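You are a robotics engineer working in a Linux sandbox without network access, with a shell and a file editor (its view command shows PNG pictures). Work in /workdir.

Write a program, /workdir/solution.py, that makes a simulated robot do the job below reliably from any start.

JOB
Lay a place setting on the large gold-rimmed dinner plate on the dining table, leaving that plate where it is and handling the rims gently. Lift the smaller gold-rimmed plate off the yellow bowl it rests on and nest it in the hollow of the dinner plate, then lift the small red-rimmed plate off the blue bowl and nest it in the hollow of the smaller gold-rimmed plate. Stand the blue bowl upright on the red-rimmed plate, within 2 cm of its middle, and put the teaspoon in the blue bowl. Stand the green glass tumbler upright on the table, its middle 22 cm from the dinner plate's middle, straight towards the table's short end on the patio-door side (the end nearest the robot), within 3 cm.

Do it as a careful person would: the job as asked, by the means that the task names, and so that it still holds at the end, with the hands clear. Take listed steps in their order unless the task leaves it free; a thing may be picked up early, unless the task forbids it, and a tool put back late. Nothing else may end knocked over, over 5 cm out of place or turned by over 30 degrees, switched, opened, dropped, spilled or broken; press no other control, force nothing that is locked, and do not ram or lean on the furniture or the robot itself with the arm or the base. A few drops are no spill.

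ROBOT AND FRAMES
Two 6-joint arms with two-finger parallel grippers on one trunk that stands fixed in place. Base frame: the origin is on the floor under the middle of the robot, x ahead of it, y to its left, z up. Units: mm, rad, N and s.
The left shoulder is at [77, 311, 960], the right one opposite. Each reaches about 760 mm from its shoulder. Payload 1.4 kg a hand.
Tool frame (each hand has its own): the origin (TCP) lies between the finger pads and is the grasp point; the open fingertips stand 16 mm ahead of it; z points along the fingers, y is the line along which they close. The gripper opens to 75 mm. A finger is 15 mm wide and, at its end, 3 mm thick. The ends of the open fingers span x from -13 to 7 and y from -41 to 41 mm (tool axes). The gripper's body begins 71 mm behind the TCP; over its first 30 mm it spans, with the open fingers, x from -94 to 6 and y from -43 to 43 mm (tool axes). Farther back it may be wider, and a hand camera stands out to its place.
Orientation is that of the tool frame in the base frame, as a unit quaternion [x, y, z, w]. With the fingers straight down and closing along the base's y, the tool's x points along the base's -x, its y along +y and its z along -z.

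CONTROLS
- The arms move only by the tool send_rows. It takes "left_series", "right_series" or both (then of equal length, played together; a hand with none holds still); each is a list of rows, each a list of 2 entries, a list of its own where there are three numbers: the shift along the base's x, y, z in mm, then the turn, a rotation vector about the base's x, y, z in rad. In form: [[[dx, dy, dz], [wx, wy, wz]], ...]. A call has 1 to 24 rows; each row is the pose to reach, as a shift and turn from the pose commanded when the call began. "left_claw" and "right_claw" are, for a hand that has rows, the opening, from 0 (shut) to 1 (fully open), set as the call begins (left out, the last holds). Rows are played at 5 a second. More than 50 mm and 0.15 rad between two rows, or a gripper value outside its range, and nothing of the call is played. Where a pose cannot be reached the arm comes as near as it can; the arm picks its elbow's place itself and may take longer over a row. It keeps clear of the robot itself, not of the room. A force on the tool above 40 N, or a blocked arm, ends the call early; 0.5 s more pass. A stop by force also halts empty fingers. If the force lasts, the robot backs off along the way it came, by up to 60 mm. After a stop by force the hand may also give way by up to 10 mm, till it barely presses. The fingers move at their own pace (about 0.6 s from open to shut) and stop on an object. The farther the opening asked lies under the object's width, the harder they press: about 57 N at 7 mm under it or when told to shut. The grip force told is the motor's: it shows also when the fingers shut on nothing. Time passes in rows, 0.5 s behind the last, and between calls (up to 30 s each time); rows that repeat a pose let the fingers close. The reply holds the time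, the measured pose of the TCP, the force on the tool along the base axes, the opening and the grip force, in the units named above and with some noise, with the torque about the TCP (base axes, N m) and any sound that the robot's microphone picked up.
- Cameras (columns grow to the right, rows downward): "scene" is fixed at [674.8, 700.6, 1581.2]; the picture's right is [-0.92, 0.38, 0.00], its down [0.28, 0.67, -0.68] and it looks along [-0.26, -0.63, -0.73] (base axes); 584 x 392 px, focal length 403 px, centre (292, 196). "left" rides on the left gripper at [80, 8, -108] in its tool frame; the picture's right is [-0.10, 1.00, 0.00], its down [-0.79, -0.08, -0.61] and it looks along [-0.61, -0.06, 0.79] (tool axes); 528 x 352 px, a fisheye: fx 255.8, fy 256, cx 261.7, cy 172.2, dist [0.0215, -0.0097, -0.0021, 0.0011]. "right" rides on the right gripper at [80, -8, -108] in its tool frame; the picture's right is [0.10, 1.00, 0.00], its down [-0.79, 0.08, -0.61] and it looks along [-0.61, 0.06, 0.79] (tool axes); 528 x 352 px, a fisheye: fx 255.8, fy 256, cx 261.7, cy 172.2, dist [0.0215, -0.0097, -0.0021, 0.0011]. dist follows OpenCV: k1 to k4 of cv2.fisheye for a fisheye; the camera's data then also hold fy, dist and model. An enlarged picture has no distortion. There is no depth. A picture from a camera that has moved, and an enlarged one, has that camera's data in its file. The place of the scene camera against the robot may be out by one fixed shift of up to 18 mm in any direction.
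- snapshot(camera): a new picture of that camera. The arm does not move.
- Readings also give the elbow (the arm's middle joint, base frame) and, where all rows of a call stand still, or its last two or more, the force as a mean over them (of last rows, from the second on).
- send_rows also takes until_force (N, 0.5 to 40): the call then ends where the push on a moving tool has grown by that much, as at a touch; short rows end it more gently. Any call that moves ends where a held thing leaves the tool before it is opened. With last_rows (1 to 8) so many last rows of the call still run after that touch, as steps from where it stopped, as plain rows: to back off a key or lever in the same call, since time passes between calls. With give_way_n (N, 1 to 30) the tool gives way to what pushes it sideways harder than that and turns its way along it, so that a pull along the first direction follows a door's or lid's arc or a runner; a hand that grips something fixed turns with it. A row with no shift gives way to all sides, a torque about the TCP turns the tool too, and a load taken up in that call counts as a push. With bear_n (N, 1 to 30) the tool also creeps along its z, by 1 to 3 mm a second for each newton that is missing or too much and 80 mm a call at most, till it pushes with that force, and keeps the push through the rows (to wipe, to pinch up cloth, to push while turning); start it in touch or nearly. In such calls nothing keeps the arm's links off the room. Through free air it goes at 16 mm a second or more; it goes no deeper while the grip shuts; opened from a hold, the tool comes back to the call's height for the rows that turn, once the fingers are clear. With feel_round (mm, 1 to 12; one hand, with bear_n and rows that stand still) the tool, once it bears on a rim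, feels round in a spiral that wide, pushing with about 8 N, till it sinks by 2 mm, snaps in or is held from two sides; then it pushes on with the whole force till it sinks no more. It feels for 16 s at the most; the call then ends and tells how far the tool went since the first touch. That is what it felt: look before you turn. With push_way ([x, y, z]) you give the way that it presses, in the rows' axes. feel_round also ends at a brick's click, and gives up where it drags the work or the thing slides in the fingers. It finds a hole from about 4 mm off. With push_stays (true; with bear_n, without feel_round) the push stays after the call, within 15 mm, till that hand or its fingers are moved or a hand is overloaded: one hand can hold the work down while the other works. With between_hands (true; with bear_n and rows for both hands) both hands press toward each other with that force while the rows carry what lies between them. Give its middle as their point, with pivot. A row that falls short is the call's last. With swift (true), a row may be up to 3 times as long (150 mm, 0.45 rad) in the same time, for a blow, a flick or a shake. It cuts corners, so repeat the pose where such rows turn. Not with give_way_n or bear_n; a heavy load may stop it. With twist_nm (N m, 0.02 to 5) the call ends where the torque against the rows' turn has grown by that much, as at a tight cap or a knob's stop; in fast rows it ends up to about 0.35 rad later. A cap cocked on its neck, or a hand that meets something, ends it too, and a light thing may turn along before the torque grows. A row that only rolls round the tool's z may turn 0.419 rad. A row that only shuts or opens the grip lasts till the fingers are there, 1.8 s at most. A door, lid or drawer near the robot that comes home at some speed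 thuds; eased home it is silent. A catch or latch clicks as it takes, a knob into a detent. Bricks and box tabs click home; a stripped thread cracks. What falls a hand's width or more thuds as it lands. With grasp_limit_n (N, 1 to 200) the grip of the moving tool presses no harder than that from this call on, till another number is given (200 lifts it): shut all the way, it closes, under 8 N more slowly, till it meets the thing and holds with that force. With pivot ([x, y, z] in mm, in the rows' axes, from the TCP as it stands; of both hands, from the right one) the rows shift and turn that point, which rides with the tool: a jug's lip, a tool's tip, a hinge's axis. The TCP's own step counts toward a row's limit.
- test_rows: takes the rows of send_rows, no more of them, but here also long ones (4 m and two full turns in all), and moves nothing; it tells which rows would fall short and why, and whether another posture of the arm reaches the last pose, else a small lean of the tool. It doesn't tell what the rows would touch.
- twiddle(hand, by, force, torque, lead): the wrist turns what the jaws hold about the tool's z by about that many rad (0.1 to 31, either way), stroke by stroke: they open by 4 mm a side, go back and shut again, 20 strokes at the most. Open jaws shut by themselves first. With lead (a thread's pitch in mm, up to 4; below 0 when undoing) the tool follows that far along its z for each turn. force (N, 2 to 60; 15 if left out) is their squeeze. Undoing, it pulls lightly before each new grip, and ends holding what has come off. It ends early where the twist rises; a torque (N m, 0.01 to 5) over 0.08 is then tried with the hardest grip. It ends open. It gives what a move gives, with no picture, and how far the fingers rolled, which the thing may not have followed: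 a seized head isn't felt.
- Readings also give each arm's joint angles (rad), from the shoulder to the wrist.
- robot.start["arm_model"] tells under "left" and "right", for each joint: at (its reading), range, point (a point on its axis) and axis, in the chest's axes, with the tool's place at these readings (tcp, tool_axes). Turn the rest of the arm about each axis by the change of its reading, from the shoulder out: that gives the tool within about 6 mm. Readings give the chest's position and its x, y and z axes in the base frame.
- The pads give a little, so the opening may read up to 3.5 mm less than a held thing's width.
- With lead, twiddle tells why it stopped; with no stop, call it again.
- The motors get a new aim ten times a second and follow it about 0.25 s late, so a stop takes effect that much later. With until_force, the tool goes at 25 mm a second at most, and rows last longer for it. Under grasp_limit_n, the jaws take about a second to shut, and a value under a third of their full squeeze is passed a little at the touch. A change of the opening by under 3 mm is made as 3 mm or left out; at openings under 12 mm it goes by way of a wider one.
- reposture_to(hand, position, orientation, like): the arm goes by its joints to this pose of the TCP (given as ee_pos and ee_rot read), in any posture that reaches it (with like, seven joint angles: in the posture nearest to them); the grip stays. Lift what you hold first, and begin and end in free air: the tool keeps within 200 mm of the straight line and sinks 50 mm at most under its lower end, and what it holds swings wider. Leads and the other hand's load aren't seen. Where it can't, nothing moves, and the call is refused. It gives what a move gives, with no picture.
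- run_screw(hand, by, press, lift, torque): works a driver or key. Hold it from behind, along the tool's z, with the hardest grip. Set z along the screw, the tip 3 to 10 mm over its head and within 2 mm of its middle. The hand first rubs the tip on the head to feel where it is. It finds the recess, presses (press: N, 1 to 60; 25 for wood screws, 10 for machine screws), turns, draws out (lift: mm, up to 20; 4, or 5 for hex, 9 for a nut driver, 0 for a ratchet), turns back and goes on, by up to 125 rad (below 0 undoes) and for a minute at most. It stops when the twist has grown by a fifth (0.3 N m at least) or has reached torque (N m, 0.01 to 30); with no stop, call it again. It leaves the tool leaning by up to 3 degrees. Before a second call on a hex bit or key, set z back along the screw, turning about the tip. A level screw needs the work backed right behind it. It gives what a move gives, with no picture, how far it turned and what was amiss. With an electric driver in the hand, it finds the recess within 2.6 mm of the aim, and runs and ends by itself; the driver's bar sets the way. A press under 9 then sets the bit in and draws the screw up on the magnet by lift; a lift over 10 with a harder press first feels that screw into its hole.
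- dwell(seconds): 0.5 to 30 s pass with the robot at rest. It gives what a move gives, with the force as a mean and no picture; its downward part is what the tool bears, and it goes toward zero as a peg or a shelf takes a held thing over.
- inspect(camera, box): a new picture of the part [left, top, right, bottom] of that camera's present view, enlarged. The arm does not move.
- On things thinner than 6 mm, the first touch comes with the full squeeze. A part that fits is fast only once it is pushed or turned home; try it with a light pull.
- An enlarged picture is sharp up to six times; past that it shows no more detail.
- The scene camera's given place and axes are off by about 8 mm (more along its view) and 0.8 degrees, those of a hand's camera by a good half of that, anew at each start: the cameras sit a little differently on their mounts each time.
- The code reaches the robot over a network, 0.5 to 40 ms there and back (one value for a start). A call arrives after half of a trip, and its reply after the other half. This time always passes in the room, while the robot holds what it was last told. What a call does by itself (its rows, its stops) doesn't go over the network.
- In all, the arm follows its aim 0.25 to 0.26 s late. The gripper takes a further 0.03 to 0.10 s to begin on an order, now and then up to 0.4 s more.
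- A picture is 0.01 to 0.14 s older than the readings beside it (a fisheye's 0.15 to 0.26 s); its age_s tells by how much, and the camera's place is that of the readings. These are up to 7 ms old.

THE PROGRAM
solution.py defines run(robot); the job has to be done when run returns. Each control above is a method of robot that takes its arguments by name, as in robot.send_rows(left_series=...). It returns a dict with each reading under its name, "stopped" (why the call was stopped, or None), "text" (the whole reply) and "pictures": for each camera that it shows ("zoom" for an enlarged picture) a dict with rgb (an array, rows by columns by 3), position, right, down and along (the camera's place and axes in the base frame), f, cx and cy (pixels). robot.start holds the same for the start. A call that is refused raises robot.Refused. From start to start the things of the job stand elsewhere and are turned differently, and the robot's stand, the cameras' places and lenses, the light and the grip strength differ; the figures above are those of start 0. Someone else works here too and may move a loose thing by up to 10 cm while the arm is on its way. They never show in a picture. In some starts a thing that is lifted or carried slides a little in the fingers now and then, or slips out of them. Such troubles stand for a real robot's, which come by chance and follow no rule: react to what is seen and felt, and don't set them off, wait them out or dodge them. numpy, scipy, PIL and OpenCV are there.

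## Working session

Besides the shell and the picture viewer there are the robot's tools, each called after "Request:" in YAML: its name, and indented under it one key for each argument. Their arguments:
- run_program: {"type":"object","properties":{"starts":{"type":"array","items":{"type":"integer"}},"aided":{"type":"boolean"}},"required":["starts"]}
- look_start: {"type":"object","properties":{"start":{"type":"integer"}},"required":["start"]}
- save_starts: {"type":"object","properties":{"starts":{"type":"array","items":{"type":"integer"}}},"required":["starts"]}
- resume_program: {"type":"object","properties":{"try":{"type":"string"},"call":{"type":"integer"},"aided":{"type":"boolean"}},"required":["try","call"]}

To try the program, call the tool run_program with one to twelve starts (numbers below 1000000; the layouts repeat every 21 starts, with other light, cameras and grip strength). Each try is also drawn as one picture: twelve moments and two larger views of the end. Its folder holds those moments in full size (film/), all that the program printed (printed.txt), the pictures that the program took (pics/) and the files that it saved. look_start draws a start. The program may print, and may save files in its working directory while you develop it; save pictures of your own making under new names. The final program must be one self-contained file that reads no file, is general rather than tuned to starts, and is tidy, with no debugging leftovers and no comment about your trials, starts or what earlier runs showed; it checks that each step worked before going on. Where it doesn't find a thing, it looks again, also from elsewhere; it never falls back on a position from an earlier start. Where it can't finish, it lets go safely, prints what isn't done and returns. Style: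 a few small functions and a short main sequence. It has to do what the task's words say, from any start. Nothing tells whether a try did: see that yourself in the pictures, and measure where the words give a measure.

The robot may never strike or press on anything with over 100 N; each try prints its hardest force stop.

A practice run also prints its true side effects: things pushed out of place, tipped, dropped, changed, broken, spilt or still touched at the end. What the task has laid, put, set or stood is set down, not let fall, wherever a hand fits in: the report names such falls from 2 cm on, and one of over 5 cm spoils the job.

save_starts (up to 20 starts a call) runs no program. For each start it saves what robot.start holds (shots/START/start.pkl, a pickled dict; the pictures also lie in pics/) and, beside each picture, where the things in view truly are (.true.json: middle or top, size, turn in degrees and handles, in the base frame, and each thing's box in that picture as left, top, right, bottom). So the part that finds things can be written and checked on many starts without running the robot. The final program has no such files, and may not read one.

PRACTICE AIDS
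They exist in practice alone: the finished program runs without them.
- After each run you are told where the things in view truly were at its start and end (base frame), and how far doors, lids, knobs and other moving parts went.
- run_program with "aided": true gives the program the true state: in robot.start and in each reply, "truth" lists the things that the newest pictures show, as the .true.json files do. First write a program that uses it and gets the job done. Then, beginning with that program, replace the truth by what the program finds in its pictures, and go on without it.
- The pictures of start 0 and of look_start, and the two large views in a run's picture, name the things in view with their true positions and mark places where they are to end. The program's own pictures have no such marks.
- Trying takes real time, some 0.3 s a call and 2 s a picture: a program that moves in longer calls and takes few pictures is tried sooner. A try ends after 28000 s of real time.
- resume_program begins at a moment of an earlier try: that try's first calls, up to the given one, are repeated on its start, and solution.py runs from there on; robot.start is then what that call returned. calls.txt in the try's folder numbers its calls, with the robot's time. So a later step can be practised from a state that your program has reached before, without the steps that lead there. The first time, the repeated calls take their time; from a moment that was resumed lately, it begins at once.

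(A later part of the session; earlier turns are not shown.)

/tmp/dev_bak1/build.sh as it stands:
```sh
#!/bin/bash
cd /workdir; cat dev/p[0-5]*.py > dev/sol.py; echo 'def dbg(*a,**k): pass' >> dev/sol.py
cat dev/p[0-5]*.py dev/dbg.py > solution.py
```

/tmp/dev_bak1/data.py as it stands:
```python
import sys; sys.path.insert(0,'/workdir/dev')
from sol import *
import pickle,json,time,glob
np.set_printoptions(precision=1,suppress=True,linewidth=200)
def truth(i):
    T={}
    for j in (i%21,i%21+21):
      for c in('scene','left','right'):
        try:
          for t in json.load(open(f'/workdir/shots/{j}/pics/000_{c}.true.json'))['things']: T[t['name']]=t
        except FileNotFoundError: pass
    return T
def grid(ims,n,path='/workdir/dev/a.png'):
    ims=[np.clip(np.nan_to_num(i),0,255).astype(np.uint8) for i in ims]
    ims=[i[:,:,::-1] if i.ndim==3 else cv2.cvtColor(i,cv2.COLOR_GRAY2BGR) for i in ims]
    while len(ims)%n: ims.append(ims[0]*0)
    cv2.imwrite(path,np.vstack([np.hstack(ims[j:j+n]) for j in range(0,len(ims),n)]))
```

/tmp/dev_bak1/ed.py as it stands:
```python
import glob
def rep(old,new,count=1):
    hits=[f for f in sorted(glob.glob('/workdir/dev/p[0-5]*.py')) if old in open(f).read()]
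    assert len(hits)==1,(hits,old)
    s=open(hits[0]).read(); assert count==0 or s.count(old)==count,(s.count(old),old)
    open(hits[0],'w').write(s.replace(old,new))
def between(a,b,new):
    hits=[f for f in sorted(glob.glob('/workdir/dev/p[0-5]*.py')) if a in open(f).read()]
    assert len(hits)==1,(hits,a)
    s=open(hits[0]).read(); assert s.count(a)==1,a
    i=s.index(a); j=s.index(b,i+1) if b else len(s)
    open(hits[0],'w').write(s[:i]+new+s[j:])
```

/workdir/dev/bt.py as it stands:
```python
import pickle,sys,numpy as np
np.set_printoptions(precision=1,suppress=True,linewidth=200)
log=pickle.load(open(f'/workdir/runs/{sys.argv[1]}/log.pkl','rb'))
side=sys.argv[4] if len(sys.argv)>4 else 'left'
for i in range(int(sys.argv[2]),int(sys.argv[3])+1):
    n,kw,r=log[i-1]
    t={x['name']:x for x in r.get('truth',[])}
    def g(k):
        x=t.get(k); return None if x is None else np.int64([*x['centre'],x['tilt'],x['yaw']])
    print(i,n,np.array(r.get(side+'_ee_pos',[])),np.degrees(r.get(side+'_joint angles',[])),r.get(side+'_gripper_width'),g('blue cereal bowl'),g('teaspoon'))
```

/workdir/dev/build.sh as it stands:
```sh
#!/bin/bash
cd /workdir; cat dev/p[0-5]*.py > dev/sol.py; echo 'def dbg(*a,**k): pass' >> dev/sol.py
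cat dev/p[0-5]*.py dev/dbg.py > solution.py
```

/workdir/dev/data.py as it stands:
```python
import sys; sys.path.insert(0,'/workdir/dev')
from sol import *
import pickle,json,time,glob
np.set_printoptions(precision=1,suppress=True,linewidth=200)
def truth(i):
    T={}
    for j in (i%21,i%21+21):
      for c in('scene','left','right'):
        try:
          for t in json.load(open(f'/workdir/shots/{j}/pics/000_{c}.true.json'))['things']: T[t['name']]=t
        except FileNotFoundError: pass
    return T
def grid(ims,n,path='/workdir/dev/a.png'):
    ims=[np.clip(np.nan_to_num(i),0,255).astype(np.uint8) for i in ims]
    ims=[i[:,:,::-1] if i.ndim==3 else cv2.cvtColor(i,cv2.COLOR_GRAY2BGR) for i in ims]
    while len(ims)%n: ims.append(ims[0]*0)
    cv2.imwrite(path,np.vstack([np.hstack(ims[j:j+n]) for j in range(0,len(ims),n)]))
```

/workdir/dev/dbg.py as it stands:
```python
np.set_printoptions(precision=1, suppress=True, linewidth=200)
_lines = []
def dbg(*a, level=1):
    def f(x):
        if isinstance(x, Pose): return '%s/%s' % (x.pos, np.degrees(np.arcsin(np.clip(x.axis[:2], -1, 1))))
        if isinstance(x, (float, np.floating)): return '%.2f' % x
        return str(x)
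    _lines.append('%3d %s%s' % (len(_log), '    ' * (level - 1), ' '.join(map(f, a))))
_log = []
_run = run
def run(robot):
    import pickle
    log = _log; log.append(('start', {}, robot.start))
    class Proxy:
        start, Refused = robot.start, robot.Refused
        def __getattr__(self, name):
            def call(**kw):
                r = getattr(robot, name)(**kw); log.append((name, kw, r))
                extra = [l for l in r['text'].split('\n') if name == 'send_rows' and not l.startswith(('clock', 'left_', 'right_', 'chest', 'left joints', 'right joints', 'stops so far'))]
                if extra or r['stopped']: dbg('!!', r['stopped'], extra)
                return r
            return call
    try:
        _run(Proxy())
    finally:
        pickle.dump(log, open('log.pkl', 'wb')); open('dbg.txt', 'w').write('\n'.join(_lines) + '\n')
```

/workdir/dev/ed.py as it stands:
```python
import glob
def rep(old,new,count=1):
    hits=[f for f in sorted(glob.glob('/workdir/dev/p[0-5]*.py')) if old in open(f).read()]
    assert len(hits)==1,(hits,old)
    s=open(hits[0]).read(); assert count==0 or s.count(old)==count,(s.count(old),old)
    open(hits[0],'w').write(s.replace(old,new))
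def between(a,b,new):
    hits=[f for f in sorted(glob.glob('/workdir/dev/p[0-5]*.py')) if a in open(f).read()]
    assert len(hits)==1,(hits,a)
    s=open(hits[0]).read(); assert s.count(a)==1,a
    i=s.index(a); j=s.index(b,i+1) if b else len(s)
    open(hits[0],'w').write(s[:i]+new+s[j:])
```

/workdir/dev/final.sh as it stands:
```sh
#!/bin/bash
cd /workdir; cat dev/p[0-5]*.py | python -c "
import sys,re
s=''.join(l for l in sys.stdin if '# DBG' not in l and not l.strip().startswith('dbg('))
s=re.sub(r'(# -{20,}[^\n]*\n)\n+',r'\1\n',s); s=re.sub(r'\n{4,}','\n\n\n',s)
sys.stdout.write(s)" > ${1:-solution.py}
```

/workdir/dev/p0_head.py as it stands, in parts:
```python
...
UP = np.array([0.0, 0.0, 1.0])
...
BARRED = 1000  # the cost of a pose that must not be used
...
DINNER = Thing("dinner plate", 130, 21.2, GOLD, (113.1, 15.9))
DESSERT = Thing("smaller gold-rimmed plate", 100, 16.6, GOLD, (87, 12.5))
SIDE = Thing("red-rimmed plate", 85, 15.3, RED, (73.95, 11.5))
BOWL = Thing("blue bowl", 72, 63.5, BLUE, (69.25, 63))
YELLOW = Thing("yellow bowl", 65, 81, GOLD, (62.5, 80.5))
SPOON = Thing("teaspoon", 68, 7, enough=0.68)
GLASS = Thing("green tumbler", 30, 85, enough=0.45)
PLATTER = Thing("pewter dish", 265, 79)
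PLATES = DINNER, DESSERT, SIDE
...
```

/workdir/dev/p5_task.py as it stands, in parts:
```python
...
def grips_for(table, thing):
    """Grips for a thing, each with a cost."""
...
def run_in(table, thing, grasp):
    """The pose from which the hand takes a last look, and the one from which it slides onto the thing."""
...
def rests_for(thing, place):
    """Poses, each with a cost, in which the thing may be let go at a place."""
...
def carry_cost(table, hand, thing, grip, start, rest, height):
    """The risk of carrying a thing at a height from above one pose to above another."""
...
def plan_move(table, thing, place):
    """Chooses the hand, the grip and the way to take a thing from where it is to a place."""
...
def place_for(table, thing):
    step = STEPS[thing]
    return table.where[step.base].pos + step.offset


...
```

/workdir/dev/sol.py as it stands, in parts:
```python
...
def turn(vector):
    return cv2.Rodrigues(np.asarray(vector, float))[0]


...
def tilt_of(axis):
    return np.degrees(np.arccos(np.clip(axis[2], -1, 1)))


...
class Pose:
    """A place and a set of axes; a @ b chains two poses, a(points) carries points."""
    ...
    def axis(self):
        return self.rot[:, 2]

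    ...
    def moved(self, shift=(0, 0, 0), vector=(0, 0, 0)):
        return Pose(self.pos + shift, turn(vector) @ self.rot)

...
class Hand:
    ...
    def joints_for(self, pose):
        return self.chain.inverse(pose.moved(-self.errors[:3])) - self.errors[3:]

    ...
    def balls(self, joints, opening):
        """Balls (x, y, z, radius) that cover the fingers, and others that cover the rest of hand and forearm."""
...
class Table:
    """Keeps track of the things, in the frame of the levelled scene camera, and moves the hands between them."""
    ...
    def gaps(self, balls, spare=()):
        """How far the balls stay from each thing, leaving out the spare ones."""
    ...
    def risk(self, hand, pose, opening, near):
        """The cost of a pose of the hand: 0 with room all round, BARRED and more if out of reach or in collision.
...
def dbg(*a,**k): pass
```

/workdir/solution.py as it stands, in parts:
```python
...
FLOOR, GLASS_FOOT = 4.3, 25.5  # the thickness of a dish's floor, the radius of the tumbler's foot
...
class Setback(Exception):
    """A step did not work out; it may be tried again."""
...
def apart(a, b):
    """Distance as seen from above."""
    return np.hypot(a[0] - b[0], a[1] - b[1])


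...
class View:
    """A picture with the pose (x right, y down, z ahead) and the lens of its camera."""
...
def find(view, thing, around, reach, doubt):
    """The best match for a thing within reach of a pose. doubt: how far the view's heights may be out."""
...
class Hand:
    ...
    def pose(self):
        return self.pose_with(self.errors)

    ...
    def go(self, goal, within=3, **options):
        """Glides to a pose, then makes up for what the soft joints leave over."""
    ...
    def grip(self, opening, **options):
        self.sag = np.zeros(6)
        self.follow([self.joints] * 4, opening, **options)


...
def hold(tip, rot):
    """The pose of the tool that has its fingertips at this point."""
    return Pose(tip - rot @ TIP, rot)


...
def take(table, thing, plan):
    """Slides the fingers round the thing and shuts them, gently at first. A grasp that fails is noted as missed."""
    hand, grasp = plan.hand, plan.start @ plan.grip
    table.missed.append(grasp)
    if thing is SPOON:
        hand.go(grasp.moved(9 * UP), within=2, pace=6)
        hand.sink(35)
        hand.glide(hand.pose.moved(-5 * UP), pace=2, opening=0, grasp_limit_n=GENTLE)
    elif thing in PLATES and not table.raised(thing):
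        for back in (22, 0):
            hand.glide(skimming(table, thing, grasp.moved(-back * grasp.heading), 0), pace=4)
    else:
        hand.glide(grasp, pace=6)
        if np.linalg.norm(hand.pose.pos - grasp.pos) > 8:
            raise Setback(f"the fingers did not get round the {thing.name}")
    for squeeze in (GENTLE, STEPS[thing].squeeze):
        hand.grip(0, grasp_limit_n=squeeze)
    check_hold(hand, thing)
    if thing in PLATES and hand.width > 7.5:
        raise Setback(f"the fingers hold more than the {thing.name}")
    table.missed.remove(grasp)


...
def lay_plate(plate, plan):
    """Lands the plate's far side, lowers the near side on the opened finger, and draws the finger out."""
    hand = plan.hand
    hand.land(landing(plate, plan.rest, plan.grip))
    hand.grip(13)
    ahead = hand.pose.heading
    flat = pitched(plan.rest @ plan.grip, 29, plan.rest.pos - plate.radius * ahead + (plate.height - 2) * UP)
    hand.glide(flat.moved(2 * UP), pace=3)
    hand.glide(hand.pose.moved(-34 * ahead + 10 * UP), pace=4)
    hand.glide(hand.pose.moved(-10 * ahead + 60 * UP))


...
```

```bash
cd /workdir/dev; cat > t35.py <<'E'
from data import *
log=pickle.load(open('/workdir/runs/035_start209/log.pkl','rb'))
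class F: start=log[0][2]
tb=Table(F)
W={YELLOW:[563.5,216,766.5],PLATTER:[550,650,770],DINNER:[583.3,-78.7,770],DESSERT:[583,-78,774.3],SIDE:[584,-78,778],BOWL:[585,-78.5,781.6],GLASS:[306.7,-286.7,772]}
tb.where={t:Pose(p) for t,p in W.items()}; tb.where[SPOON]=Pose([407.4,206.8,770],turn(np.radians(63)*UP))
h=tb.hands[0]; h.errors=np.r_[-34.8,10.9,0.3,np.radians([-0.9,-0.6,-0.1,-3.6,-0.5,-3.4])]
place=place_for(tb,SPOON); near=[SPOON,*PLATES]; st=tb.where[SPOON]; o=[]
hd=lambda q:(round(np.degrees(np.arctan2(q.axis[1], q.axis[0]))), round(tilt_of(q.axis) - 90))
for g,c in grips_for(tb,SPOON):
    r0=max(tb.risk(h,p,28,near) for p in (st@g,*run_in(tb,SPOON,st@g)))
    if r0>=BARRED: continue
    for rest,e in rests_for(SPOON,place):
        r1=tb.risk(h,rest@g,28,near)
        if r1>=BARRED: continue
        r2=carry_cost(tb,h,SPOON,g,st,rest,rest.pos[2]+30); r2,rise=min((carry_cost(tb,h,SPOON,g,st,rest,rest.pos[2]+k)+k/10,k) for k in (30,50,70,90,110))
        j=h.joints_for(rest@g); f,b=h.balls(j,28); i=list(tb.where).index(BOWL)
        o.append((round(c+r0+e+r1+r2),hd(st@g),hd(rest@g),'ytilt',round(np.degrees(np.arcsin((rest@g).rot[2,1]))),'costs',*np.round([c,r0,e,r1,r2]),'rise',rise,'gaps',round(tb.gaps(f,[SPOON])[i]),round(tb.gaps(b,[SPOON])[i]),'elbow',round(np.degrees(j[2])),round(np.degrees(h.joints_for((rest@g).moved(rise*UP))[2]))))
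for x in sorted(o)[:14]: print(*x)
p=plan_move(tb,SPOON,place); print(p.cost,hd(p.start@p.grip),hd(p.rest@p.grip))
E
python3 t35.py; grep -n "def set_down" -A14 p5_task.py; grep -n "^Step = " -B3 -A8 p0_head.py
```

```text
158 (-117, 90) (-57, 37) ytilt 30 costs 0.0 0.0 6.0 105.0 46.0 rise 70 gaps 2 2 elbow 34 24
159 (-117, 90) (-47, 37) ytilt 30 costs 0.0 0.0 6.0 105.0 47.0 rise 70 gaps 2 2 elbow 35 26
160 (-117, 90) (-37, 37) ytilt 30 costs 0.0 0.0 6.0 105.0 48.0 rise 70 gaps 2 2 elbow 33 23
162 (-117, 80) (-15, 38) ytilt -15 costs 1.0 4.0 2.0 79.0 75.0 rise 50 gaps 5 9 elbow 25 16
164 (-117, 90) (-67, 37) ytilt 30 costs 0.0 0.0 6.0 105.0 52.0 rise 70 gaps 2 2 elbow 28 14
165 (-117, 80) (-25, 38) ytilt -15 costs 1.0 4.0 2.0 79.0 79.0 rise 50 gaps 5 9 elbow 29 22
169 (-117, 80) (-35, 38) ytilt -15 costs 1.0 4.0 2.0 79.0 83.0 rise 50 gaps 5 9 elbow 28 20
171 (-117, 80) (-55, 38) ytilt 15 costs 1.0 4.0 2.0 75.0 89.0 rise 50 gaps 5 9 elbow 25 16
172 (-117, 90) (-23, 37) ytilt -30 costs 0.0 0.0 6.0 106.0 60.0 rise 70 gaps 2 2 elbow 35 26
174 (-117, 90) (-13, 37) ytilt -30 costs 0.0 0.0 6.0 106.0 62.0 rise 70 gaps 2 2 elbow 34 24
178 (-117, 80) (-45, 38) ytilt 15 costs 1.0 4.0 2.0 74.0 96.0 rise 50 gaps 5 9 elbow 29 22
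178 (-117, 90) (-33, 37) ytilt -30 costs 0.0 0.0 6.0 106.0 65.0 rise 70 gaps 2 2 elbow 33 23
180 (-117, 90) (-3, 37) ytilt -30 costs 0.0 0.0 6.0 106.0 67.0 rise 70 gaps 2 2 elbow 28 14
184 (-117, 90) (-51, 42) ytilt 34 costs 0.0 0.0 36.0 85.0 63.0 rise 50 gaps 3 7 elbow 25 16
120.91917035016489 (63, 50) (10, 75)
288:def set_down(thing, plan):
289-    """Lowers the bowl, the spoon or the tumbler onto its rest and lets go."""
290-    hand = plan.hand
291-    if thing is GLASS:
292-        hand.sink(60)
293-    else:
294-        hand.land(plan.rest @ plan.grip)
295-    tr('touch', thing, hand)  # DBG
296-    hand.grip(STEPS[thing].opening)
297-    hand.glide(hand.pose.backed(55).moved(35 * UP), pace=8)
298-    tr('out', thing, hand)  # DBG
299-
300-
301-def let_go(table):
302-    """Sets down whatever a hand still holds, right where it is, and takes the hands away."""
37-
38-# The job, in its order: where each thing goes from which base and how closely, how wide the fingers open for it and
39-# how hard they hold. The robot faces the table's long side, so the patio-door end lies along -y.
40:Step = namedtuple("Step", "base offset within opening squeeze")
41-STEPS = {DESSERT: Step(DINNER, FLOOR * UP, 22, 20, 55),
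42-         SIDE: Step(DESSERT, FLOOR * UP, 22, 18, 55),
43-         BOWL: Step(SIDE, FLOOR * UP, 20, 36, 35),
44-         SPOON: Step(BOWL, FLOOR * UP, None, 28, 35),
45-         GLASS: Step(DINNER, np.array([0, -220, 0]), 30, 75, 25)}
46-ATTEMPTS = 5
47-
48-# Outlines of the spoon's handle and head; x runs from its middle towards the head.
```

```bash
cd /workdir; grep -l " shut blue.* w 17.20" runs/*/dbg.txt; f=$(grep -l " shut blue.* w 17.20" runs/*/dbg.txt | head -1); grep -B3 -A8 " shut blue.* w 17.20" $f | tr -s ' ' | cut -c1-150; echo; for f in runs/0{2[2-9],3}*/dbg.txt; do grep -H -B0 " shut spoon.* w 0.00" $f | tr -s ' ' | cut -c6-130; done
```

```text
runs/022_start125/dbg.txt
293 find blue bowl [ 549.6 -102.9 834.9]/[3.8 3.6] 0.10
294 go [-3.7 -1.3 -4.3] [-0.5 0.8 0.3] [-0.5 -0.4 2.1] 36.00
294 at blue tip [ 533.4 -102.7 828.7] pitch 71.22 w 36.00 F [-0.5 -0.4 2.1]
296 shut blue tip [544.1 -89.5 844. ] pitch 66.31 w 17.20 F [-2. -0.9 2.4]
297 go [-0.7 -1.1 -1.6] [-0.4 0.5 -0.4] [-7.4 -2.7 -2.3] 2.30
297 lift blue tip [ 530.3 -102.8 877.9] pitch 71.45 w 2.30 F [-7.4 -2.7 -2.3]
298 find blue bowl None 0
299 go [-0. -4.1 -2.7] [-0.8 0.7 -0.6] [-7.4 -0.3 -1.4] 2.30
299 over blue tip [ 551.3 -110.9 878.8] pitch 70.98 w 2.30 F [-7.4 -0.3 -1.4]
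300 find red-rimmed plate [595.1 -74.1 780. ]/[-0.2 -0.2] 0.38
301 find red-rimmed plate [593.9 -75.6 784.1]/[-0.3 -0.8] 0.38
302 find red-rimmed plate [594.2 -75.6 784.5]/[-0.8 -0.9] 0.38

022_start122/dbg.txt:184 shut spoon tip [325.1 299.7 772.6] pitch 69.27 w 0.00 F [ 0.8 -0.8 4.3]
023_start137/dbg.txt:184 shut spoon tip [244.4 290.3 880.3] pitch 74.58 w 0.00 F [ 1.2 -0.9 -1.8]

023_start137/dbg.txt:213 shut spoon tip [251.4 284.1 893.6] pitch 74.94 w 0.00 F [ 0.4 -0.5 -1.7]

023_start137/dbg.txt:240 shut spoon tip [243.4 310.3 908. ] pitch 75.82 w 0.00 F [-0.1 -1.5 -1.2]

023_start137/dbg.txt:267 shut spoon tip [242.7 291.1 894.7] pitch 75.95 w 0.00 F [ 0.2 0.3 -1.7]
023_start146/dbg.txt:716 shut spoon tip [209.5 358.8 735.4] pitch 88.37 w 0.00 F [0. 0.5 1.9]

023_start146/dbg.txt:835 shut spoon tip [213.1 358.6 737.5] pitch 88.85 w 0.00 F [ 0.8 -0.2 -1.2]
025_start125/dbg.txt:216 shut spoon tip [428.2 217. 773. ] pitch 72.70 w 0.00 F [-2. -0.4 1.9]

025_start125/dbg.txt:263 shut spoon tip [437.5 215.7 777.3] pitch 55.26 w 0.00 F [-2. 1.7 0.9]
025_start141/dbg.txt:164 shut spoon tip [320.4 295.5 775.9] pitch 56.42 w 0.00 F [-1.9 -1. 4.3]
025_start146/dbg.txt:198 shut spoon tip [454.4 219.7 771.7] pitch 72.82 w 0.00 F [ 1.5 -0.2 4.2]
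```

```bash
cd /workdir; md5sum solution.py; diff <(cat dev/p[0-5]*.py) <(cat bak/v033/p[0-5]*.py) && echo parts unchanged; cd dev; cat > t36.py <<'E'
from data import *
from PIL import Image
import re
def load(n):
    p=json.load(open(f'/workdir/runs/034_start209/pics/{n}_zoom.json')); p['rgb']=np.array(Image.open(f'/workdir/runs/034_start209/pics/{n}_zoom.png').convert('RGB')); return View(p)
a=find(load('167'),SPOON,Pose([420,205,770]),180,15); a=find(load('168'),SPOON,a.pose,25,15); print(a.pose.pos,a.seen)
b=find(load('177'),SPOON,a.pose,25,15); print(b.pose.pos,b.seen)
b=find(load('178'),SPOON,a.pose,130,15); print(b.pose.pos,b.seen)
b=find(load('179'),SPOON,b.pose,25,15); print(b.pose.pos,b.seen)
rows=[]
for f in sorted(glob.glob('/workdir/runs/0[23]*/dbg.txt')):
    if int(f.split('/')[-2][:3])<22: continue
    st=0; last=None
    for l in open(f):
        m=re.match(r'\s*(\d+)\s+find teaspoon \[(.*?)\]/.* (\S+)$',l)
        if m:
            p=np.array(m[2].split(),float)
            if st==0: last=p
            if st==2: seq.append((int(apart(p,last)),float(m[3])))
        if 'PLAN teasp' in l: st=1
        elif st==1 and ' go [' in l: st=2; seq=[]
        elif st==2 and seq and not m: rows.append((f.split('/')[-2],seq)); st=0
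print(len(rows), 'confirmed', sum(s[-1][1]>=.68 and s[-1][0]<8 for r,s in rows))
print('weak, same place', sorted(s[-1][1] for r,s in rows if s[-1][1]<.68 and s[-1][0]<8))
for r,s in rows:
    if s[-1][0]>=8: print(r,s)
E
python3 t36.py
```

```text
aa4049625c5db89e317786a642a16aea  solution.py
parts unchanged
[403.7 192.1 770. ] 0.6785003308134148
[379.6 177.1 770. ] 0.38291403400291124
[428.5 242.1 770. ] 0.5872594865621301
[428.7 242.5 770. ] 0.5826198248441321
92 confirmed 29
weak, same place [0.38, 0.41, 0.41, 0.51, 0.53, 0.54, 0.55, 0.55, 0.55, 0.57, 0.57, 0.58, 0.59, 0.59, 0.6, 0.6, 0.6, 0.61, 0.62, 0.62, 0.63, 0.64, 0.65, 0.65, 0.65, 0.66, 0.66, 0.67]
022_start119 [(5, 0.54), (87, 0.5), (88, 0.49)]
022_start120 [(80, 0.55), (83, 0.54), (79, 0.55)]
022_start121 [(80, 0.66)]
022_start122 [(93, 0.4), (209, 0.5), (171, 0.41)]
022_start122 [(69, 0.47), (103, 0.49), (116, 0.45)]
022_start123 [(81, 0.44), (84, 0.7), (84, 0.79)]
022_start124 [(1, 0.46), (149, 0.44), (211, 0.4)]
022_start125 [(56, 0.49), (179, 0.44), (246, 0.45)]
022_start126 [(50, 0.7)]
023_start125 [(55, 0.48), (55, 0.5), (126, 0.43)]
023_start134 [(28, 0.46), (228, 0.43), (230, 0.36)]
023_start135 [(7, 0.5), (9, 0.53), (8, 0.51)]
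023_start135 [(39, 0.38), (156, 0.38), (193, 0.38)]
023_start138 [(73, 0.46), (72, 0.44), (31, 0.49)]
023_start139 [(56, 0.6), (56, 0.59), (57, 0.64)]
025_start122 [(4, 0.37), (149, 0.39), (166, 0.32)]
025_start125 [(11, 0.51), (12, 0.55), (13, 0.51)]
025_start125 [(16, 0.28), (129, 0.36)]
025_start125 [(9, 0.36), (128, 0.34)]
025_start146 [(11, 0.29), (146, 0.38), (148, 0.34)]
026_start145 [(12, 0.52), (0, 0.6), (10, 0.52)]
026_start145 [(87, 0.67), (87, 0.66), (88, 0.67)]
026_start148 [(9, 0.43), (15, 0.4), (8, 0.44)]
026_start150 [(81, 0.75)]
026_start151 [(94, 0.68)]
026_start152 [(7, 0.44), (5, 0.4), (8, 0.43)]
027_start159 [(29, 0.39), (115, 0.4), (108, 0.37)]
027_start164 [(61, 0.68), (55, 0.62), (64, 0.6)]
027_start167 [(4, 0.24), (159, 0.47), (161, 0.43)]
027_start169 [(8, 0.51), (8, 0.5), (8, 0.52)]
028_start173 [(10, 0.48), (6, 0.49), (11, 0.5)]
028_start175 [(2, 0.43), (150, 0.45), (157, 0.43)]
028_start179 [(95, 0.55), (96, 0.57), (95, 0.55)]
028_start180 [(26, 0.42), (121, 0.38), (118, 0.34)]
032_start188 [(0, 0.53), (93, 0.42), (94, 0.43)]
```

```bash
cd /workdir/dev; diff <(cat p[0-5]*.py) <(cat ../bak/v033/p[0-5]*.py) && python3 - <<'E'
from ed import *
between('# The job, in its order:','ATTEMPTS = 5','''# The job, in its order: where each thing goes from which base and how closely. The robot faces the table's long side,
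# so the patio-door end lies along -y. Then the fingers: how wide they open to take the thing, how wide they stand at
# most when they hold it by the right part, how wide they open to let go, and how hard they hold.
Step = namedtuple("Step", "base offset within opening thickest release squeeze")
STEPS = {DESSERT: Step(DINNER, FLOOR * UP, 22, 20, 7.5, 13, 55),
         SIDE: Step(DESSERT, FLOOR * UP, 22, 18, 7.5, 13, 55),
         BOWL: Step(SIDE, FLOOR * UP, 20, 36, 13, 36, 35),
         SPOON: Step(BOWL, FLOOR * UP, None, 28, 9, 18, 35),
         GLASS: Step(DINNER, np.array([0, -220, 0]), 30, 75, 65, 75, 25)}
''')
rep('''    if thing in PLATES and hand.width > 7.5:
        raise Setback(f"the fingers hold more than the {thing.name}")''','''    if hand.width > STEPS[thing].thickest:
        raise Setback(f"the fingers stand too wide for the planned hold on the {thing.name}")''')
rep('    hand.grip(13)\n','    hand.grip(STEPS[plate].release)\n')
rep('    hand.grip(STEPS[thing].opening)\n','    hand.grip(STEPS[thing].release)\n')
E
diff <(cat p[0-5]*.py) <(cat ../bak/v033/p[0-5]*.py) | grep -c '^<'
cat > shifted.py <<'E'

_take, _n = take, [0]
def take(table, thing, plan):
    if thing is SPOON and _n[0] < 3:
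        d = [(-50, 32, -22), (-70, 45, -12), (-30, 20, 9)][int(abs(table.robot.start["pictures"]["scene"]["position"][0]) * 10) % 3][_n[0]]
        _n[0] += 1
        print('offset', d)
        plan = plan._replace(start=plan.start @ Pose([d, 0, 0]))
        plan.hand.go(run_in(table, thing, plan.start @ plan.grip)[1])
    try:
        _take(table, thing, plan)
    finally:
        if thing is SPOON: print('width', plan.hand.width); table.missed.clear()
E
cd ..; bash dev/build.sh; cat dev/shifted.py >> solution.py
python3 -c "
from PIL import Image
fs=['runs/034_start193/pics/%s.png'%n for n in ('165_zoom','175_zoom','195_zoom')]
W=Image.new('RGB',(3*540,370))
for k,f in enumerate(fs): W.paste(Image.open(f).convert('RGB'),((k%3)*540,(k//3)*370))
W.save('/tmp/m.png')"
```

```text
13
```

View /tmp/m.png

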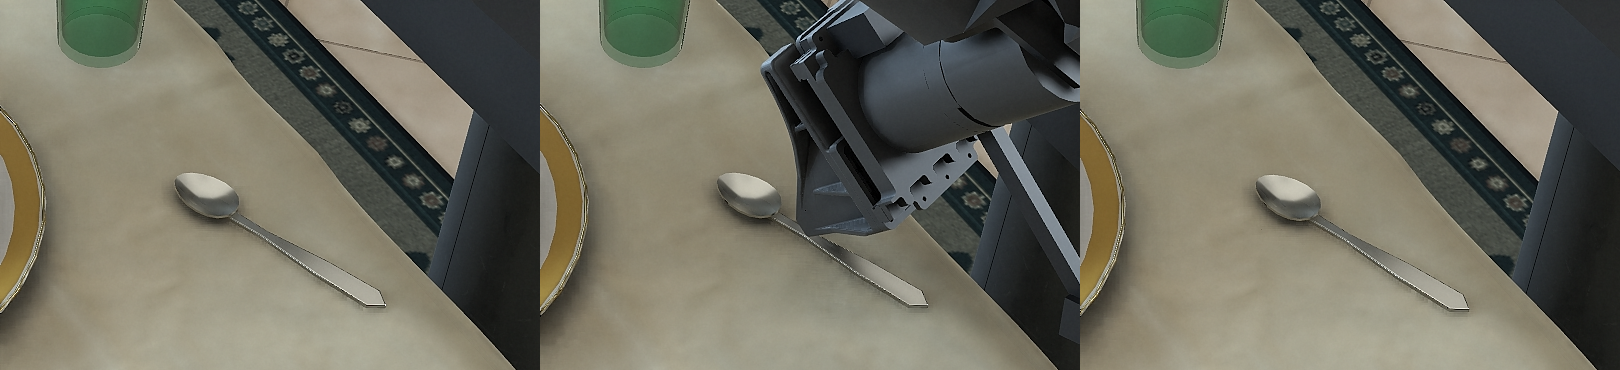

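Request:
run_program:
  starts: [209,193,168,133]
  aided: true

```text
start 209: the program ran to its end; ended at 381 s after 323 calls; force stops 0; side effects: none; picture: runs/036_start209/film.png
truly, at the start (base frame, mm): gold rimmed dessert plate middle [580.0, 220.0, 859.0], turned -180.0 degrees; gold rimmed dinner plate middle [604.0, -78.0, 781.0], turned 180.0 degrees; holiday side plate middle [580.0, -309.0, 834.0], turned -180.0 degrees; blue cereal bowl middle [580.0, -310.0, 802.0], turned -180.0 degrees; green juice tumbler middle [331.0, -292.0, 813.0], turned 136.0 degrees; teaspoon middle [425.0, 205.0, 773.0], turned 64.0 degrees; yellow latte bowl middle [580.0, 220.0, 810.0], turned -180.0 degrees; pewter centerpiece dish middle [570.0, 650.0, 810.0], turned -180.0 degrees
truly, at the end (base frame, mm): gold rimmed dessert plate middle [601.0, -75.0, 782.0], turned 159.0 degrees; gold rimmed dinner plate middle [604.0, -78.0, 781.0], turned 180.0 degrees; holiday side plate middle [603.0, -75.0, 785.0], turned 154.0 degrees; blue cereal bowl middle [603.0, -73.0, 813.0], turned -180.0 degrees; green juice tumbler middle [612.0, -295.0, 813.0], turned 135.0 degrees; teaspoon middle [588.0, -92.0, 821.0], turned 26.0 degrees; yellow latte bowl middle [580.0, 220.0, 810.0], turned 180.0 degrees
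offset -30
width 10.5
Setback with the teaspoon: the fingers stand too wide for the planned hold on the teaspoon
offset 20
width 0.0
Setback with the teaspoon: the teaspoon is not in the fingers
offset 9
width 7.0
The place is laid.

start 193: the program ran to its end; ended at 369 s after 309 calls; force stops 0; side effects: none; picture: runs/036_start193/film.png
truly, at the start (base frame, mm): gold rimmed dessert plate middle [530.0, 220.0, 859.0], turned -180.0 degrees; gold rimmed dinner plate middle [523.0, -80.0, 781.0], turned 180.0 degrees; holiday side plate middle [530.0, -309.0, 834.0], turned -180.0 degrees; blue cereal bowl middle [530.0, -310.0, 802.0], turned -180.0 degrees; green juice tumbler middle [306.0, -137.0, 813.0], turned -107.0 degrees; teaspoon middle [303.0, 49.0, 773.0], turned -68.0 degrees; yellow latte bowl middle [530.0, 220.0, 810.0], turned -180.0 degrees; pewter centerpiece dish middle [520.0, 650.0, 810.0], turned -180.0 degrees; red ceramic tree middle [830.0, 250.0, 880.0], turned -180.0 degrees
truly, at the end (base frame, mm): gold rimmed dessert plate middle [521.0, -82.0, 782.0], turned 142.0 degrees; gold rimmed dinner plate middle [523.0, -80.0, 781.0], turned 180.0 degrees; holiday side plate middle [522.0, -81.0, 785.0], turned -160.0 degrees; blue cereal bowl middle [522.0, -80.0, 813.0], turned -165.0 degrees; green juice tumbler middle [521.0, -297.0, 813.0], turned -107.0 degrees; teaspoon middle [522.0, -60.0, 821.0], turned -88.0 degrees; yellow latte bowl middle [530.0, 220.0, 810.0], turned -180.0 degrees; pewter centerpiece dish middle [520.0, 650.0, 810.0], turned -180.0 degrees
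offset -70
width 12.2
Setback with the teaspoon: the fingers stand too wide for the planned hold on the teaspoon
offset 45
width 0.6
Setback with the teaspoon: stopped in row 4 (left hand): the held thing left the tool; the commanded pose is now the measured one
offset -12
width 7.0
The place is laid.

start 168: the program ran to its end; ended at 445 s after 375 calls; force stops 0; side effects: none; picture: runs/036_start168/film.png
truly, at the start (base frame, mm): gold rimmed dessert plate middle [530.0, 320.0, 859.0], turned -180.0 degrees; gold rimmed dinner plate middle [614.0, 19.0, 781.0], turned 180.0 degrees; holiday side plate middle [530.0, -209.0, 834.0], turned -180.0 degrees; blue cereal bowl middle [530.0, -210.0, 802.0], turned -180.0 degrees; green juice tumbler middle [311.0, -146.0, 813.0], turned 94.0 degrees; teaspoon middle [357.0, 115.0, 773.0], turned -21.0 degrees; yellow latte bowl middle [530.0, 320.0, 810.0], turned -180.0 degrees; pewter centerpiece dish middle [520.0, 750.0, 810.0], turned -180.0 degrees
truly, at the end (base frame, mm): gold rimmed dessert plate middle [611.0, 21.0, 782.0], turned 149.0 degrees; gold rimmed dinner plate middle [613.0, 19.0, 781.0], turned 180.0 degrees; holiday side plate middle [611.0, 20.0, 785.0], turned -159.0 degrees; blue cereal bowl middle [610.0, 21.0, 813.0], turned 178.0 degrees; green juice tumbler middle [614.0, -203.0, 813.0], turned 95.0 degrees; teaspoon middle [622.0, 46.0, 822.0], turned -86.0 degrees; yellow latte bowl middle [530.0, 320.0, 810.0], turned -180.0 degrees
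offset -50
width 0.0
Setback with the teaspoon: the teaspoon is not in the fingers
offset 32
width 23.8
Setback with the teaspoon: the fingers stand too wide for the planned hold on the teaspoon
offset -22
width 9.4
Setback with the teaspoon: the fingers stand too wide for the planned hold on the teaspoon
width 7.8
The place is laid.

start 133: the program ran to its end; ended at 406 s after 365 calls; force stops 0; side effects: none; picture: runs/036_start133/film.png
truly, at the start (base frame, mm): gold rimmed dessert plate middle [580.0, 270.0, 859.0], turned -180.0 degrees; gold rimmed dinner plate middle [613.0, -15.0, 781.0], turned 180.0 degrees; holiday side plate middle [580.0, -259.0, 834.0], turned -180.0 degrees; blue cereal bowl middle [580.0, -260.0, 802.0], turned -180.0 degrees; green juice tumbler middle [435.0, -218.0, 813.0], turned -80.0 degrees; teaspoon middle [390.0, 257.0, 773.0], turned -155.0 degrees; yellow latte bowl middle [580.0, 270.0, 810.0], turned -180.0 degrees; pewter centerpiece dish middle [570.0, 700.0, 810.0], turned -180.0 degrees
truly, at the end (base frame, mm): gold rimmed dessert plate middle [612.0, -14.0, 782.0], turned 158.0 degrees; gold rimmed dinner plate middle [613.0, -15.0, 781.0], turned 180.0 degrees; holiday side plate middle [615.0, -16.0, 785.0], turned 171.0 degrees; blue cereal bowl middle [615.0, -16.0, 813.0], turned 178.0 degrees; green juice tumbler middle [615.0, -233.0, 813.0], turned -80.0 degrees; teaspoon middle [632.0, -28.0, 821.0], turned 149.0 degrees; yellow latte bowl middle [580.0, 270.0, 810.0], turned 180.0 degrees
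offset -50
width 11.2
Setback with the teaspoon: the fingers stand too wide for the planned hold on the teaspoon
offset 32
width 24.1
Setback with the teaspoon: the fingers stand too wide for the planned hold on the teaspoon
offset -22
width 9.1
Setback with the teaspoon: the fingers stand too wide for the planned hold on the teaspoon
width 7.0
The place is laid.
```

```bash
cd /workdir; bash dev/final.sh; for s in 209 168 133 193; do r=036_start$s; echo == $r; grep "PLAN teasp\| at spoon\| shut spoon" runs/$r/dbg.txt | tr -s ' ' | sed 's/tip \[[^]]*\]//' | cut -c1-110 | { [ $s = 209 -o $s = 168 ] && cat || tail -3 | head -1; }; a=$(grep "touch spoon" runs/$r/dbg.txt | awk '{print $1}'); python3 dev/bt.py $r $((a-4)) $((a+2)) | sed 's/\[[^]]*\] \[[^]]*\]//' | sed -n '1p;4p;6p;7p'; done
```

```text
== 036_start209
169 PLAN teaspoon left 162.26 [(-118, 90), (-67, 37)] 898.62
186 at spoon [426 204 773 0 64]  pitch 89.88 w 11.30 F [-0.9 0.8 2.5]
189 shut spoon [426 205 773 0 64]  pitch 89.94 w 10.50 F [ 0.5 -0.7 3. ]
206 PLAN teaspoon left 162.00 [(-118, 90), (-67, 37)] 898.70
221 at spoon [487 222 773 0 56]  pitch 89.92 w 0.00 F [-1.9 1. 5.9]
224 shut spoon [487 222 773 0 56]  pitch 89.78 w 0.00 F [ 1.1 -1.7 2.3]
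240 PLAN teaspoon left 329.31 [(54, 60), (-46, 53)] 882.29
256 at spoon [488 220 773 1 55]  pitch 58.52 w 7.40 F [-3. 0.6 5.6]
259 shut spoon [489 220 773 1 55]  pitch 58.45 w 7.00 F [-3.3 2. 1.8]
271 send_rows  7.0 [604 -74 813   0 179] [579 -96 851  46  20]
274 send_rows  7.0 [ 603  -73  813    0 -180] [580 -96 839  46  20]
276 send_rows  17.9 [ 603  -73  813    0 -180] [584 -97 823  35  22]
277 send_rows  17.9 [ 603  -73  813    0 -180] [588 -93 821  33  26]
== 036_start168
172 PLAN teaspoon left 85.58 [(-21, 50), (-45, 59)] 898.30
190 at spoon [357 115 773 0 -21]  pitch 49.38 w 0.00 F [-2.7 1.7 2.6]
193 shut spoon [357 115 773 0 -21]  pitch 49.38 w 0.00 F [-1.6 1.8 1.6]
207 PLAN teaspoon left 86.06 [(-21, 50), (-45, 59)] 898.30
221 at spoon [360 111 774 1 -21]  pitch 49.26 w 24.20 F [-2.1 0.8 4.4]
224 shut spoon [360 111 773 1 -21]  pitch 48.98 w 23.80 F [0.2 0.1 2.7]
241 PLAN teaspoon left 82.93 [(-21, 50), (-45, 59)] 898.23
256 PLAN teaspoon left 82.89 [(-42, 50), (-15, 59)] 898.24
271 at spoon [334 59 773 0 -45]  pitch 48.65 w 9.80 F [-1.6 1.6 5.7]
274 shut spoon [334 58 773 0 -44]  pitch 47.88 w 9.40 F [-0.8 1.4 3.3]
291 PLAN teaspoon left 82.76 [(-43, 50), (-15, 59)] 898.29
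305 at spoon [345 46 773 0 -43]  pitch 49.47 w 10.50 F [-0.8 -0.6 3.4]
308 shut spoon [347 44 773 0 -43]  pitch 48.59 w 7.80 F [-1.2 0.6 1.9]
318 send_rows  7.8 [610  21 813   0 178] [620  44 834  55 -87]
321 send_rows  7.8 [610  21 813   0 178] [624  45 829  56 -87]
323 send_rows  17.6 [610  21 813   0 178] [623  46 822  38 -86]
324 send_rows  17.6 [610  21 813   0 178] [622  46 822  37 -86]
== 036_start133
281 PLAN teaspoon left 72.00 [(27, 80), (-30, 41)] 894.39
313 send_rows  7.0 [615 -16 813   0 178] [640 -30 829  39 151]
316 send_rows  7.0 [615 -16 813   0 178] [640 -32 834  40 151]
318 send_rows  17.8 [615 -16 813   0 178] [635 -29 822  34 149]
319 send_rows  17.8 [615 -16 813   0 178] [632 -28 821  33 149]
== 036_start193
230 PLAN teaspoon right 59.59 [(99, 80), (90, 41)] 893.57
256 send_rows  74.9 [ 522  -80  813    0 -165] [523 -50 854  41 -90]
259 send_rows  74.9 [ 522  -80  813    0 -165] [523 -51 829  41 -90]
261 send_rows  74.9 [ 522  -80  813    0 -165] [522 -59 821  33 -88]
262 send_rows  74.9 [ 522  -80  813    0 -165] [522 -60 821  33 -88]
```

```bash
cd /workdir; bash dev/final.sh; mkdir -p bak/v037; cp dev/p[0-5]*.py bak/v037/; cp solution.py bak/final_c.py; md5sum solution.py; diff bak/final_b.py solution.py; grep -n "dbg\|DBG\|truth\|open(" solution.py; awk 'length>120' solution.py | wc -l; python3 -m pyflakes solution.py 2>&1 | head -3
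```

```text
2e712bd63c2cb1f263c7efaa8f43da60  solution.py
38,45c38,46
< # The job, in its order: where each thing goes from which base and how closely, how wide the fingers open for it and
< # how hard they hold. The robot faces the table's long side, so the patio-door end lies along -y.
< Step = namedtuple("Step", "base offset within opening squeeze")
< STEPS = {DESSERT: Step(DINNER, FLOOR * UP, 22, 20, 55),
<          SIDE: Step(DESSERT, FLOOR * UP, 22, 18, 55),
<          BOWL: Step(SIDE, FLOOR * UP, 20, 36, 35),
<          SPOON: Step(BOWL, FLOOR * UP, None, 28, 35),
<          GLASS: Step(DINNER, np.array([0, -220, 0]), 30, 75, 25)}
---
> # The job, in its order: where each thing goes from which base and how closely. The robot faces the table's long side,
> # so the patio-door end lies along -y. Then the fingers: how wide they open to take the thing, how wide they stand at
> # most when they hold it by the right part, how wide they open to let go, and how hard they hold.
> Step = namedtuple("Step", "base offset within opening thickest release squeeze")
> STEPS = {DESSERT: Step(DINNER, FLOOR * UP, 22, 20, 7.5, 13, 55),
>          SIDE: Step(DESSERT, FLOOR * UP, 22, 18, 7.5, 13, 55),
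>          BOWL: Step(SIDE, FLOOR * UP, 20, 36, 13, 36, 35),
>          SPOON: Step(BOWL, FLOOR * UP, None, 28, 9, 18, 35),
>          GLASS: Step(DINNER, np.array([0, -220, 0]), 30, 75, 65, 75, 25)}
1074,1075c1075,1076
<     if thing in PLATES and hand.width > 7.5:
<         raise Setback(f"the fingers hold more than the {thing.name}")
---
>     if hand.width > STEPS[thing].thickest:
>         raise Setback(f"the fingers stand too wide for the planned hold on the {thing.name}")
1126c1127
<     hand.grip(13)
---
>     hand.grip(STEPS[plate].release)
1141c1142
<     hand.grip(STEPS[thing].opening)
---
>     hand.grip(STEPS[thing].release)
0
python3.13: No module named pyflakes
```

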